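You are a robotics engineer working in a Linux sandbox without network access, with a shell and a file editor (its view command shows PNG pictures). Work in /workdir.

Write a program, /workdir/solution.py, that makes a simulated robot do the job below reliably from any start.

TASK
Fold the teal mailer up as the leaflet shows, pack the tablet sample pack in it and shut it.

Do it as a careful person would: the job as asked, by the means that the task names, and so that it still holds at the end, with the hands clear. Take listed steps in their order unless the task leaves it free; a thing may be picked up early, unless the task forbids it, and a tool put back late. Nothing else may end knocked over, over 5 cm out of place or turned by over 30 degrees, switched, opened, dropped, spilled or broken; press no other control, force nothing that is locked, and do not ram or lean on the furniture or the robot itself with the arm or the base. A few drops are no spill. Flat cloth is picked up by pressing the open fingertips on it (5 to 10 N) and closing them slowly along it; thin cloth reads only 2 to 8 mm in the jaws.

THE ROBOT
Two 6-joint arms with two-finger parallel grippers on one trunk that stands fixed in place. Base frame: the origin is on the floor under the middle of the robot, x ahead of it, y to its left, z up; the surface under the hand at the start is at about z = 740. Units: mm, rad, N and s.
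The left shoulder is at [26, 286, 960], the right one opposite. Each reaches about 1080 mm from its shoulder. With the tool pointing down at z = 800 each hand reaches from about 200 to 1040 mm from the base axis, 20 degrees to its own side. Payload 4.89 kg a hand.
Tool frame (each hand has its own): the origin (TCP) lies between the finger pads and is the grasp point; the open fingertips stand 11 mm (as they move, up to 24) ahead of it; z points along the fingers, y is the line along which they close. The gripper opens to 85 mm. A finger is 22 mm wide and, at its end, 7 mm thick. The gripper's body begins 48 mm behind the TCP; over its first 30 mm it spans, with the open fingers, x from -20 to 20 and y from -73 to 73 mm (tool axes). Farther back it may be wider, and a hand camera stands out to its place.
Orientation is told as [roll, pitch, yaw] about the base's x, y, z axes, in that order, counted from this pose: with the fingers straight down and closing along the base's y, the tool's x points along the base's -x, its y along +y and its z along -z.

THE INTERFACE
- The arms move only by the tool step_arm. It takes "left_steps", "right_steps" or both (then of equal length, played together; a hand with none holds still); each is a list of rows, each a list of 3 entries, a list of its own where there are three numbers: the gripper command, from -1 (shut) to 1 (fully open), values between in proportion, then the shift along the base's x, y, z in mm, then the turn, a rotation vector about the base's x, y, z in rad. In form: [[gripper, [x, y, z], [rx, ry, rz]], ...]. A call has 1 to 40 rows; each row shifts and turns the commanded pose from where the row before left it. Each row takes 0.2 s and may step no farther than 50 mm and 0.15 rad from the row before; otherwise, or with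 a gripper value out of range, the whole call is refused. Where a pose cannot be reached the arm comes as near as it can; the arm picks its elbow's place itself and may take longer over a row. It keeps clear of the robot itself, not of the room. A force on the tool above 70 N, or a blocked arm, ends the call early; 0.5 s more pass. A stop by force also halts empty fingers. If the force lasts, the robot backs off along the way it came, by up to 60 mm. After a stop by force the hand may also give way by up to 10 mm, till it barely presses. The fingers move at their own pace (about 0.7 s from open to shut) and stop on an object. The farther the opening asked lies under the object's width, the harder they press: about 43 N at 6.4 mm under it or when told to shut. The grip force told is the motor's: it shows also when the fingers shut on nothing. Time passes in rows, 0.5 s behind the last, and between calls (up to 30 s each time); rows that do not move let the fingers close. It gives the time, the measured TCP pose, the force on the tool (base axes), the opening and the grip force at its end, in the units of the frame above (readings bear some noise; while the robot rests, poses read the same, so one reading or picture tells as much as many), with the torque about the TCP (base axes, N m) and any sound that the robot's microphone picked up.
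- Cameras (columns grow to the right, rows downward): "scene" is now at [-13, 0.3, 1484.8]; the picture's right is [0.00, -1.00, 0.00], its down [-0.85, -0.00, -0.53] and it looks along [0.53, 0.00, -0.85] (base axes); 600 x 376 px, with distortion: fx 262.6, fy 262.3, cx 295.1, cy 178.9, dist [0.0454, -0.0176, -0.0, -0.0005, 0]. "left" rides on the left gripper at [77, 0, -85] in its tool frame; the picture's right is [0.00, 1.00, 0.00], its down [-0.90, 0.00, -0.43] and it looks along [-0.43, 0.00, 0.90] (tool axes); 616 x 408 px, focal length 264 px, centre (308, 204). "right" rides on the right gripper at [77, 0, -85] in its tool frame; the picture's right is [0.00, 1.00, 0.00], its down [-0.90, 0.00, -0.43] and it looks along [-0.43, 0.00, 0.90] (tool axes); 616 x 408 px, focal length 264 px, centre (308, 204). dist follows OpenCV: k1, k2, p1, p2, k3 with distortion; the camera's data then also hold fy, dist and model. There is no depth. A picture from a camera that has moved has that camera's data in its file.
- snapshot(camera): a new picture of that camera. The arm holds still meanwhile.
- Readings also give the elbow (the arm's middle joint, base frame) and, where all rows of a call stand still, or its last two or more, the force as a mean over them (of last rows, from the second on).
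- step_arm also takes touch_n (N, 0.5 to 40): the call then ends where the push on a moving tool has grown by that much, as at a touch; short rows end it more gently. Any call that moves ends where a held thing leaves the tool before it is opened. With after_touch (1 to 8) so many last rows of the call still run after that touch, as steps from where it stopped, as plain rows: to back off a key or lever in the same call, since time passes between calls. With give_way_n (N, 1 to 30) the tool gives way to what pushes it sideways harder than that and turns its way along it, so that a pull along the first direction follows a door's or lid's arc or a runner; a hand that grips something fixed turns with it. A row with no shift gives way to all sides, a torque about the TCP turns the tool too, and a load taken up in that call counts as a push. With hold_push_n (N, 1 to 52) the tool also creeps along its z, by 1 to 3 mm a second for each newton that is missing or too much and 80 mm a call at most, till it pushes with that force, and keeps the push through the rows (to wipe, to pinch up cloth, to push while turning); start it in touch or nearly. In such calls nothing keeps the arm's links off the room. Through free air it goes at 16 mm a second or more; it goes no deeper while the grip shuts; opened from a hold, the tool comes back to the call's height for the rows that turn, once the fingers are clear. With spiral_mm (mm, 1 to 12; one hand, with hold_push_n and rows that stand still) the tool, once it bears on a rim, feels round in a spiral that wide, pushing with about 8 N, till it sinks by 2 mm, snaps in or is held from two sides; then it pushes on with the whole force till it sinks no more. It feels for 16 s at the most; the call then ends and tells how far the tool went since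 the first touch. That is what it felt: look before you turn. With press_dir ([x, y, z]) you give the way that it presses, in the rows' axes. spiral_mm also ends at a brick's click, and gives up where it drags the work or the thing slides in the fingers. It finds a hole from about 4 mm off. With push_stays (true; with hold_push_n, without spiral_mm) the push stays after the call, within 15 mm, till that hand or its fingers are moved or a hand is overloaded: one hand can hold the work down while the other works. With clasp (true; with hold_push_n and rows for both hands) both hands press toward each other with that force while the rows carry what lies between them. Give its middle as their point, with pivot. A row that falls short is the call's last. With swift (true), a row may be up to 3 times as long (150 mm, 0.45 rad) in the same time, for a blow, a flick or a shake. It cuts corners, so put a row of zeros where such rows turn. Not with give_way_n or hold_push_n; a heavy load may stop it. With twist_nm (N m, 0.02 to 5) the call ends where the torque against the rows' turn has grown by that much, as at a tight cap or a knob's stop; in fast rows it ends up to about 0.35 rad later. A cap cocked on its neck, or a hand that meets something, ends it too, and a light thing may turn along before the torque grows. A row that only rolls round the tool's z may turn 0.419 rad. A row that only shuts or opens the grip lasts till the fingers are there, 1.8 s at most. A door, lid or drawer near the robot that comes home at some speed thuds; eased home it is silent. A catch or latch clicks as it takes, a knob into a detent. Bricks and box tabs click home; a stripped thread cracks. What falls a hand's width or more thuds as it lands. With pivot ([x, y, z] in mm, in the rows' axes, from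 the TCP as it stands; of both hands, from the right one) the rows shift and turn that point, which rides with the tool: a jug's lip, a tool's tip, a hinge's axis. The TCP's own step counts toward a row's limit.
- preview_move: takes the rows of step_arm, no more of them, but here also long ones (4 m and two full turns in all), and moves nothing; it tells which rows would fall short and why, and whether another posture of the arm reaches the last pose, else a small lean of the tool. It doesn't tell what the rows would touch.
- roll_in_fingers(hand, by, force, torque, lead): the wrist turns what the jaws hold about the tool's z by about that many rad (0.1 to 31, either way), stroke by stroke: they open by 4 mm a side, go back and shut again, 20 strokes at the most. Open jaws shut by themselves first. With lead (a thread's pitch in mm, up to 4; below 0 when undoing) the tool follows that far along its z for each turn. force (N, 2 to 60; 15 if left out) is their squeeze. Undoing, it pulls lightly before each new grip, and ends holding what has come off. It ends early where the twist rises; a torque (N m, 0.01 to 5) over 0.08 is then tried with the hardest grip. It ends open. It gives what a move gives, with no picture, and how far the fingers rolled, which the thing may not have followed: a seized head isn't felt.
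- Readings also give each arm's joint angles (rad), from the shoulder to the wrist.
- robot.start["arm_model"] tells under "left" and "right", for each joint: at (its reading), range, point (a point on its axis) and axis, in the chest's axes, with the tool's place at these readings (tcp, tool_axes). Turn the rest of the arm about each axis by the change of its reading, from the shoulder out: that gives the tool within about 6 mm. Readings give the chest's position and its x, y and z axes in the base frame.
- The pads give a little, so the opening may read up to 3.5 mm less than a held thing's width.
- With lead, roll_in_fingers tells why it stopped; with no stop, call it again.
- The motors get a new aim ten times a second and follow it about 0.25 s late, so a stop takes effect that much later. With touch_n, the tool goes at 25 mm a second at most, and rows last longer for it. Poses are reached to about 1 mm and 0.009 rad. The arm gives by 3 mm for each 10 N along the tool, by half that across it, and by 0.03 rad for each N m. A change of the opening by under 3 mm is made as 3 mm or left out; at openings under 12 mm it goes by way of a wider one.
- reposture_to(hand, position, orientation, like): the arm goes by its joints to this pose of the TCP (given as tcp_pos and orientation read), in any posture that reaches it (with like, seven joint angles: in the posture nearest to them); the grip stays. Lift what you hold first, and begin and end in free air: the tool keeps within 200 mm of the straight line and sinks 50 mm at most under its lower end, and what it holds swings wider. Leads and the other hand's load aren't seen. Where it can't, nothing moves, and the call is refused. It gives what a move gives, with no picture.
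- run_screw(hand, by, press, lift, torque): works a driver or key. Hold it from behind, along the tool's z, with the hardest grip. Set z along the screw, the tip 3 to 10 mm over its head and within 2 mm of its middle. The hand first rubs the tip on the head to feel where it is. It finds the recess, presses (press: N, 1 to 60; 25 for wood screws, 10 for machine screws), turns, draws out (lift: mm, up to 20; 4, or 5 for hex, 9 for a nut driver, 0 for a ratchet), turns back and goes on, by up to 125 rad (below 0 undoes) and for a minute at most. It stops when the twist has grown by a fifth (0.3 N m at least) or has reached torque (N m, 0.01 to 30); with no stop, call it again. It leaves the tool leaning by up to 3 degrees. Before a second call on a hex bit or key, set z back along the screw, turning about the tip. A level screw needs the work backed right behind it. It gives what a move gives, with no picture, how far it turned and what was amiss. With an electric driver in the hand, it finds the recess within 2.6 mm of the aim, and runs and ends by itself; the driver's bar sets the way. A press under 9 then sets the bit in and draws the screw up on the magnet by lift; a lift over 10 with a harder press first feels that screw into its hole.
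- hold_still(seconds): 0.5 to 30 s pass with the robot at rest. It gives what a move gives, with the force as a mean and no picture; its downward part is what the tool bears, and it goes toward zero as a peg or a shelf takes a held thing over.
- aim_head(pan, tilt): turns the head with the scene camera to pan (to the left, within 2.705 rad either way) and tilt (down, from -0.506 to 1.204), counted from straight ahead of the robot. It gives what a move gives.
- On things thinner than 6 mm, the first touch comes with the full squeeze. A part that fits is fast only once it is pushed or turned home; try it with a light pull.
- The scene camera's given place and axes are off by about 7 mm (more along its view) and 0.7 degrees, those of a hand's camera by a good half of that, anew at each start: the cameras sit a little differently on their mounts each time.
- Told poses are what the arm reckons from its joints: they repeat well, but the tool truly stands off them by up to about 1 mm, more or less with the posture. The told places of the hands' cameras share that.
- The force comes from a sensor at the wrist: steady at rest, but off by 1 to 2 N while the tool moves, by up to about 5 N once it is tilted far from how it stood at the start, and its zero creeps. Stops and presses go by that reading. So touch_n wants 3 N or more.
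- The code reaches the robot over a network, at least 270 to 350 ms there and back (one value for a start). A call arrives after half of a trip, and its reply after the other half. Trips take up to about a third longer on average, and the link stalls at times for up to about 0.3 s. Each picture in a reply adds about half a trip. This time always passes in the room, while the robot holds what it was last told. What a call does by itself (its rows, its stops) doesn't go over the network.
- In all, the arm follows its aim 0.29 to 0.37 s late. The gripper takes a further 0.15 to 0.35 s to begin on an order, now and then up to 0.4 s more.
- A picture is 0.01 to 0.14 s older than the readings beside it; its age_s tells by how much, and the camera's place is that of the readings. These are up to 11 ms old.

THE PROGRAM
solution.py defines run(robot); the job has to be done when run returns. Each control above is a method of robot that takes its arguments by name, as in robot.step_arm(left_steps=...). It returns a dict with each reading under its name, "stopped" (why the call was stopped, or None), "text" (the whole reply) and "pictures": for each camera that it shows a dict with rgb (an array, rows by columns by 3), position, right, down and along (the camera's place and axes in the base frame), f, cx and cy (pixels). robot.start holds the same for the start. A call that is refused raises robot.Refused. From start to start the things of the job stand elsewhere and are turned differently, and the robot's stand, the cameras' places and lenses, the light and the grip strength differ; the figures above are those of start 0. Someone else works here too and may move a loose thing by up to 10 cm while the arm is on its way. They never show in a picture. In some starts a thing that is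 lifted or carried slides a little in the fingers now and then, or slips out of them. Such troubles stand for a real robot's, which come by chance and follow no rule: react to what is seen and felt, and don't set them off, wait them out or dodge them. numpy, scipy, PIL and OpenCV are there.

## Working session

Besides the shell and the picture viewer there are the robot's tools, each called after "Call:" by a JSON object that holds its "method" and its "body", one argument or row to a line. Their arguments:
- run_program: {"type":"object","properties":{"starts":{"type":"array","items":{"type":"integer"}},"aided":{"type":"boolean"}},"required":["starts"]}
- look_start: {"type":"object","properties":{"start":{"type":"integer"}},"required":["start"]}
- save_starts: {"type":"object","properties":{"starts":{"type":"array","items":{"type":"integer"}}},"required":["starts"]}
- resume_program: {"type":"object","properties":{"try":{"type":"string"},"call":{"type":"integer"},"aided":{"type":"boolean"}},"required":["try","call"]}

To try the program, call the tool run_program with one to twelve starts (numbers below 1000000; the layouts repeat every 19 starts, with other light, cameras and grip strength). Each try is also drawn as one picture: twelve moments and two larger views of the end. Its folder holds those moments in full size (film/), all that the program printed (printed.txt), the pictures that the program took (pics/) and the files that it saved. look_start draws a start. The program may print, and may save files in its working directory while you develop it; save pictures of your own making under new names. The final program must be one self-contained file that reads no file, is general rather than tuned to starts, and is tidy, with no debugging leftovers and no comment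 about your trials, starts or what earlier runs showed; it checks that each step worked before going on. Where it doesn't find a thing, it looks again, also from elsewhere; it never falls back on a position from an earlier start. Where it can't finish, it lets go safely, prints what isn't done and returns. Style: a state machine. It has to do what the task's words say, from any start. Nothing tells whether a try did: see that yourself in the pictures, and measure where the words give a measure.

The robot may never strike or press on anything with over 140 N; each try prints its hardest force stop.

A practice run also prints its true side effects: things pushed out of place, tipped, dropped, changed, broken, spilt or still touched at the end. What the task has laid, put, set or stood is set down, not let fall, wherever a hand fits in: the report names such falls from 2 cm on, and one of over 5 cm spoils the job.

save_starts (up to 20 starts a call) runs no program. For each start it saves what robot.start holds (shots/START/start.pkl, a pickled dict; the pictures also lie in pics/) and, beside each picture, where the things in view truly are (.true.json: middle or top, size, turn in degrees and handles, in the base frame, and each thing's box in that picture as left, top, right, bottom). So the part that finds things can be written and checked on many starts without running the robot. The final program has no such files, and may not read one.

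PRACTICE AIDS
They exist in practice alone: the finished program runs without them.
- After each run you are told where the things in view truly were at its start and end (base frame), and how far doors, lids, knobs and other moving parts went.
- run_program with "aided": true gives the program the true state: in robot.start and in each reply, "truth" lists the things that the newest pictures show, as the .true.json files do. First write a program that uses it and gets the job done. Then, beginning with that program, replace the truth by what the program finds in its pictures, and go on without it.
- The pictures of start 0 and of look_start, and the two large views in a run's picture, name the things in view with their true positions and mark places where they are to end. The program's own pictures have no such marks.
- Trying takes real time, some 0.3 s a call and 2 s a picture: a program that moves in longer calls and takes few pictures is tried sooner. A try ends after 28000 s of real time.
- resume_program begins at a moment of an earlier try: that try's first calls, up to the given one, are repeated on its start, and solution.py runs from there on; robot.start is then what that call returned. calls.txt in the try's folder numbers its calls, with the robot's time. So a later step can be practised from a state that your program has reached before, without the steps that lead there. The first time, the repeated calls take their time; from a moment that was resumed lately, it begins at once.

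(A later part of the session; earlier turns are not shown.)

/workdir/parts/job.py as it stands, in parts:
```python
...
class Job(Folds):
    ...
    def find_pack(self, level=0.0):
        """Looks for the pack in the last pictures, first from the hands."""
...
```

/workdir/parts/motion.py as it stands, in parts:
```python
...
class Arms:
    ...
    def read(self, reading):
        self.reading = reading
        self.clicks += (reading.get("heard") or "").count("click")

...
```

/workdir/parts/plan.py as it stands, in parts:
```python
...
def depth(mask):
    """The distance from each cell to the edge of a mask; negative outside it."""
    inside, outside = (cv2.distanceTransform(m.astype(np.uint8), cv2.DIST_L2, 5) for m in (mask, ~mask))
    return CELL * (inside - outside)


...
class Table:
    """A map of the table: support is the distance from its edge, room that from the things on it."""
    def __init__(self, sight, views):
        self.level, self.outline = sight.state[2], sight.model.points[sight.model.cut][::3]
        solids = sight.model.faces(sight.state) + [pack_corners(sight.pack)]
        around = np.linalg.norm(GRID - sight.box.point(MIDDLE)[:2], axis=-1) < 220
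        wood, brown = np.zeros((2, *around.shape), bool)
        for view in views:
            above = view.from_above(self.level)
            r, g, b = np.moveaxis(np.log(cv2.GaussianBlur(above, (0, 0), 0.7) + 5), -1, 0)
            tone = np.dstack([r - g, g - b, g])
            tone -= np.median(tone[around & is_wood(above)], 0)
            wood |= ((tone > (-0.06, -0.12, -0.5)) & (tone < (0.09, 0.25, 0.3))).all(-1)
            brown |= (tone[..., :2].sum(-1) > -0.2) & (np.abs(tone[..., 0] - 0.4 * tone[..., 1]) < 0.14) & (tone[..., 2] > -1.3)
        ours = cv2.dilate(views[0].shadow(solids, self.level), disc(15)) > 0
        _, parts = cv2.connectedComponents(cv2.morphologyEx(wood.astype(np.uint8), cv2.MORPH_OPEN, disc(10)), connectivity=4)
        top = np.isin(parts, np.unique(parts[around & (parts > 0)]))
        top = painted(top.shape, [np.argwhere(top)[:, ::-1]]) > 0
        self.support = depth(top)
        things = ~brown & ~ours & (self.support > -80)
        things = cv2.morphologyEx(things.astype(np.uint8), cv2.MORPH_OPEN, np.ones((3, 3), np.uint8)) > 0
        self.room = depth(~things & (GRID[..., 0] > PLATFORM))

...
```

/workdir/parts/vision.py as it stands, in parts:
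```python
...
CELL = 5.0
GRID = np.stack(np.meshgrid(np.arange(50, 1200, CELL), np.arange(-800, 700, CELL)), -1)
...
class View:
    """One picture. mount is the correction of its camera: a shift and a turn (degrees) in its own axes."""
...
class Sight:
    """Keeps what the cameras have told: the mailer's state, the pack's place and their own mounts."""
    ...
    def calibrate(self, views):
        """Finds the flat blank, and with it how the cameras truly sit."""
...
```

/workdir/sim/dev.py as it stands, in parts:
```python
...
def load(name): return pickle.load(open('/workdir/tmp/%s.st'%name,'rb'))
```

View /workdir/tmp/a.png

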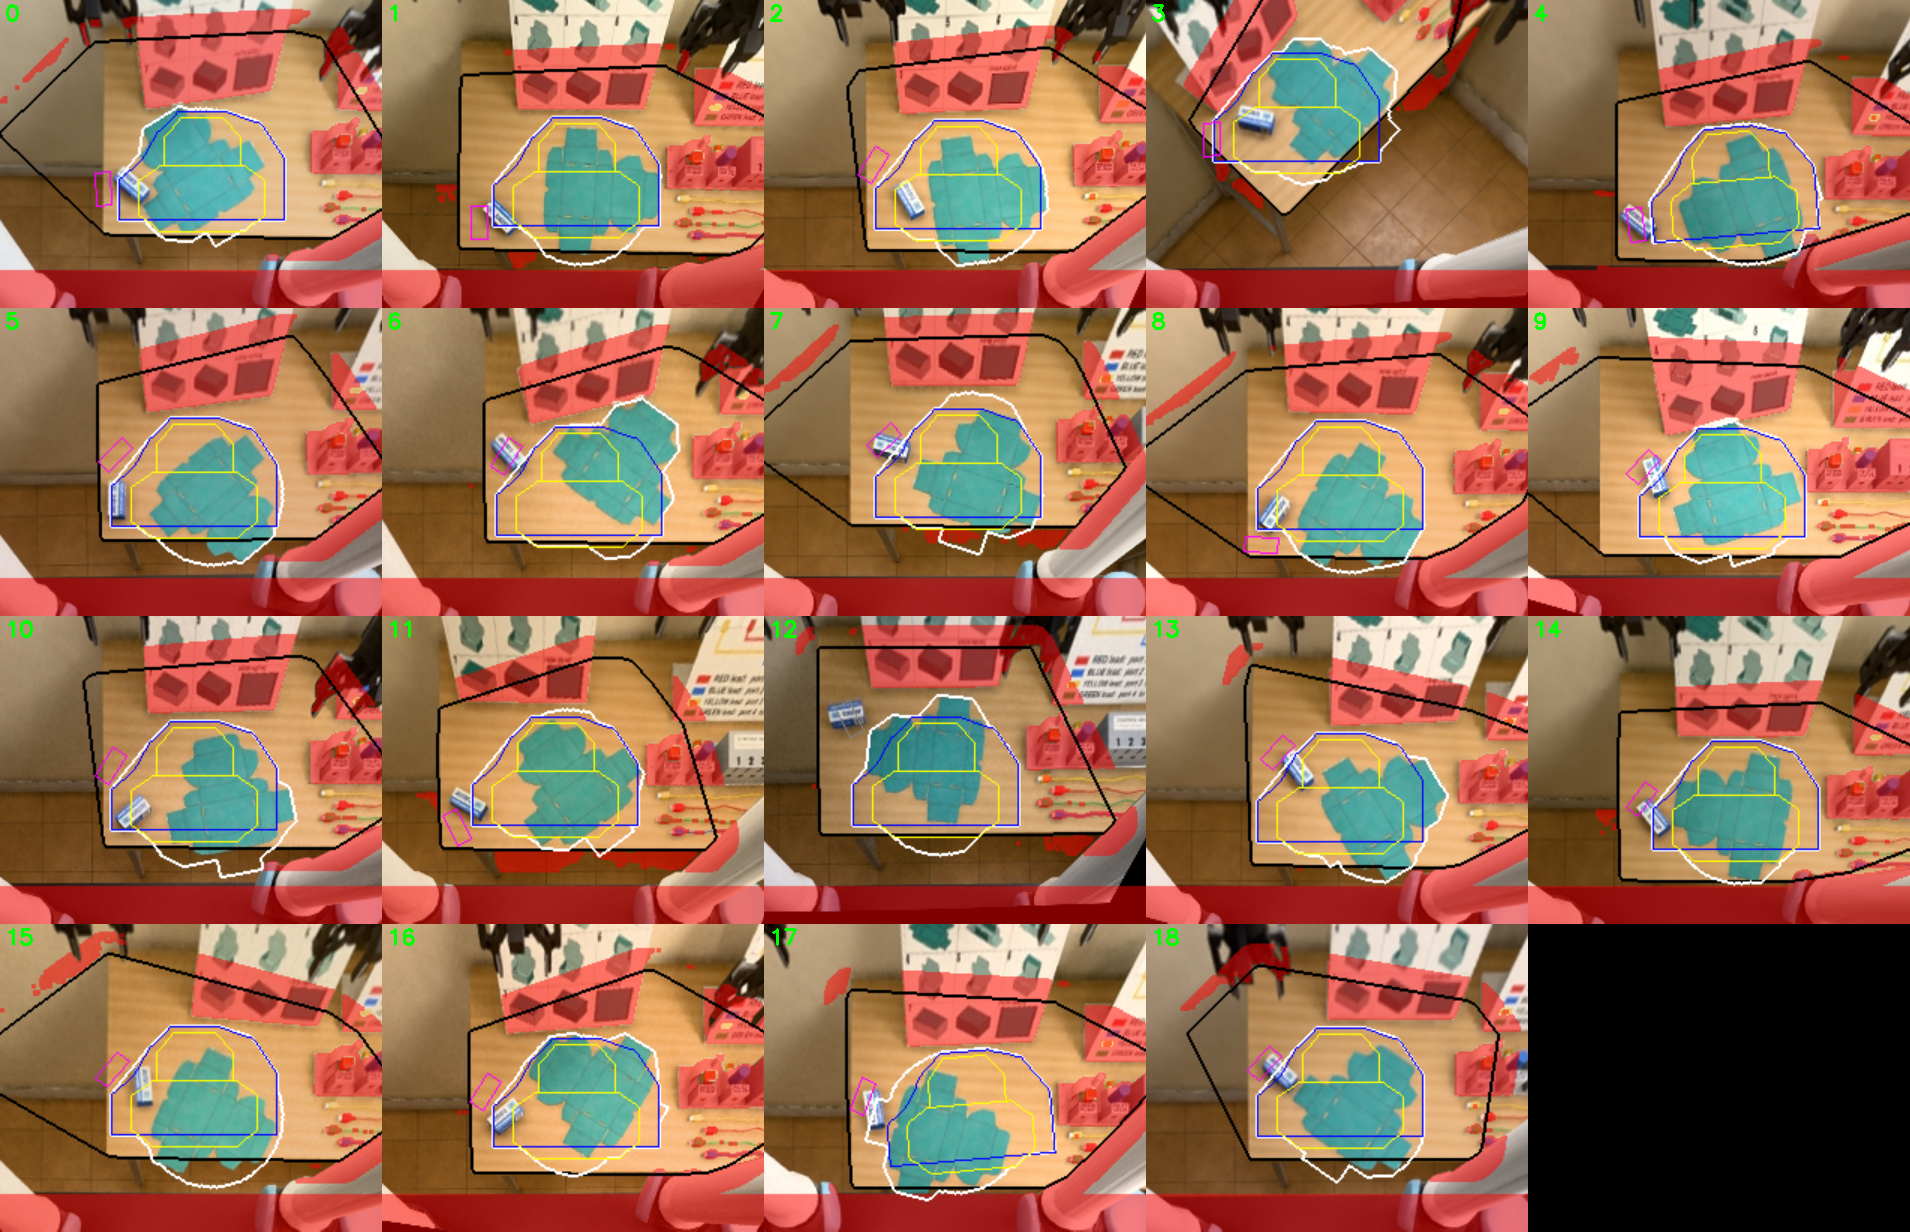

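```bash
cd /workdir && python - <<'E'
s=open('parts/plan.py').read()
s=s.replace('''            wood |= ((tone > (-0.06, -0.12, -0.5)) & (tone < (0.09, 0.25, 0.3))).all(-1)
''','''            even = np.hypot(*np.gradient(cv2.GaussianBlur(tone[..., 2] + tone[..., 0], (0, 0), 1.5))) < 0.03
            wood |= even & ((tone > (-0.06, -0.12, -0.45)) & (tone < (0.09, 0.25, 0.3))).all(-1) & (tone[..., 0] + 0.15 * tone[..., 2] > -0.08)
''')
s=s.replace("self.support = depth(top)","self.support = depth(top) + CELL")
s=s.replace("things = ~brown & ~ours & (self.support > -80)","things = ~brown & ~ours & (self.support > 5)")
open('parts/plan.py','w').write(s)
E
cd sim && cat > p2.py <<'E'
from vdev import *
from plan import *
LE=dict(zip([0,1,2,4,5,6,7,8,9,10,11,12,13,14,15,16,17,18],[205,285,218,253,213,205,262,205,305,205,345,352,188,243,200,246,260,200]))
import os
for s in sorted(int(d) for d in os.listdir('/workdir/shots') if d.isdigit()):
    S=Sight(None); p=pickle.load(open(f'/workdir/shots/{s}/start.pkl','rb'))['pictures']['scene']; v=View('scene',p,S.mounts[0])
    S.calibrate([v]); S.pack=S.find_pack(v,740); tb=Table(S,[v])
    print(s,[int(GRID[...,1][(tb.support>0)&(GRID[...,0]==x)].max(initial=-999)-LE.get(s%19,0)) for x in(400,500,600,700)],'%.2f'%S.score,end=' | ')
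E
python p2.py
```

```text
0 [-215, -50, -20, -15] 1.65 | 1 [-10, -10, -15, -15] 1.74 | 2 [-28, -28, -23, -23] 1.75 | 3 [110, 215, 315, 330] 1.68 | 4 [-18, -18, -18, -18] 1.78 | 5 [-18, -13, -13, -8] 1.79 | 6 [-20, -15, -15, -15] 1.66 | 7 [-22, -17, -12, -12] 1.67 | 8 [-15, -10, -10, -10] 1.76 | 9 [-15, -10, -10, -5] 1.86 | 10 [-170, -20, -15, -15] 1.82 | 11 [-10, -5, -5, -5] 1.56 | 12 [-7, -2, -2, -2] 1.84 | 13 [-8, -8, -8, -8] 1.73 | 14 [-18, -18, -18, -18] 1.74 | 15 [-25, -25, -25, -25] 1.74 | 16 [-11, -6, -6, -6] 1.73 | 17 [-15, -15, -15, -15] 1.79 | 18 [-10, -10, -5, -5] 1.60 | 19 [-235, -65, -25, -25] 1.54 | 38 [-230, -50, -20, -15] 1.59 | 57 [-230, -55, -25, -25] 1.58 | 76 [-210, -30, -10, -10] 1.59 | 95 [-240, -60, -15, -15] 1.66 | 114 [-235, -60, -25, -20] 1.63 | 133 [-220, -45, -15, -15] 1.66 | 152 [-245, -70, -25, -25] 1.64 | 171 [-230, -55, -15, -10] 1.60 | 190 [-225, -50, -20, -15] 1.62 | 209 [-230, -45, -5, 0] 1.57 | 
```

Call:
{"method": "save_starts", "body": {
  "starts": [20,21,22,23,24,25,26,27,28,29,30,31,32,33,34,35,36,37,41,60]
}}

```text
shots/20: start.pkl, pics/000_scene.true.json, pics/000_right.true.json, pics/000_left.true.json
shots/21: start.pkl, pics/000_scene.true.json, pics/000_right.true.json, pics/000_left.true.json
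shots/22: start.pkl, pics/000_scene.true.json, pics/000_right.true.json, pics/000_left.true.json
shots/23: start.pkl, pics/000_scene.true.json, pics/000_right.true.json, pics/000_left.true.json
shots/24: start.pkl, pics/000_scene.true.json, pics/000_right.true.json, pics/000_left.true.json
shots/25: start.pkl, pics/000_scene.true.json, pics/000_right.true.json, pics/000_left.true.json
shots/26: start.pkl, pics/000_scene.true.json, pics/000_right.true.json, pics/000_left.true.json
shots/27: start.pkl, pics/000_scene.true.json, pics/000_right.true.json, pics/000_left.true.json
shots/28: start.pkl, pics/000_scene.true.json, pics/000_right.true.json, pics/000_left.true.json
shots/29: start.pkl, pics/000_scene.true.json, pics/000_right.true.json, pics/000_left.true.json
shots/30: start.pkl, pics/000_scene.true.json, pics/000_right.true.json, pics/000_left.true.json
shots/31: start.pkl, pics/000_scene.true.json, pics/000_right.true.json, pics/000_left.true.json
shots/32: start.pkl, pics/000_scene.true.json, pics/000_right.true.json, pics/000_left.true.json
shots/33: start.pkl, pics/000_scene.true.json, pics/000_right.true.json, pics/000_left.true.json
shots/34: start.pkl, pics/000_scene.true.json, pics/000_right.true.json, pics/000_left.true.json
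shots/35: start.pkl, pics/000_scene.true.json, pics/000_right.true.json, pics/000_left.true.json
shots/36: start.pkl, pics/000_scene.true.json, pics/000_right.true.json, pics/000_left.true.json
shots/37: start.pkl, pics/000_scene.true.json, pics/000_right.true.json, pics/000_left.true.json
shots/41: start.pkl, pics/000_scene.true.json, pics/000_right.true.json, pics/000_left.true.json
shots/60: start.pkl, pics/000_scene.true.json, pics/000_right.true.json, pics/000_left.true.json
```

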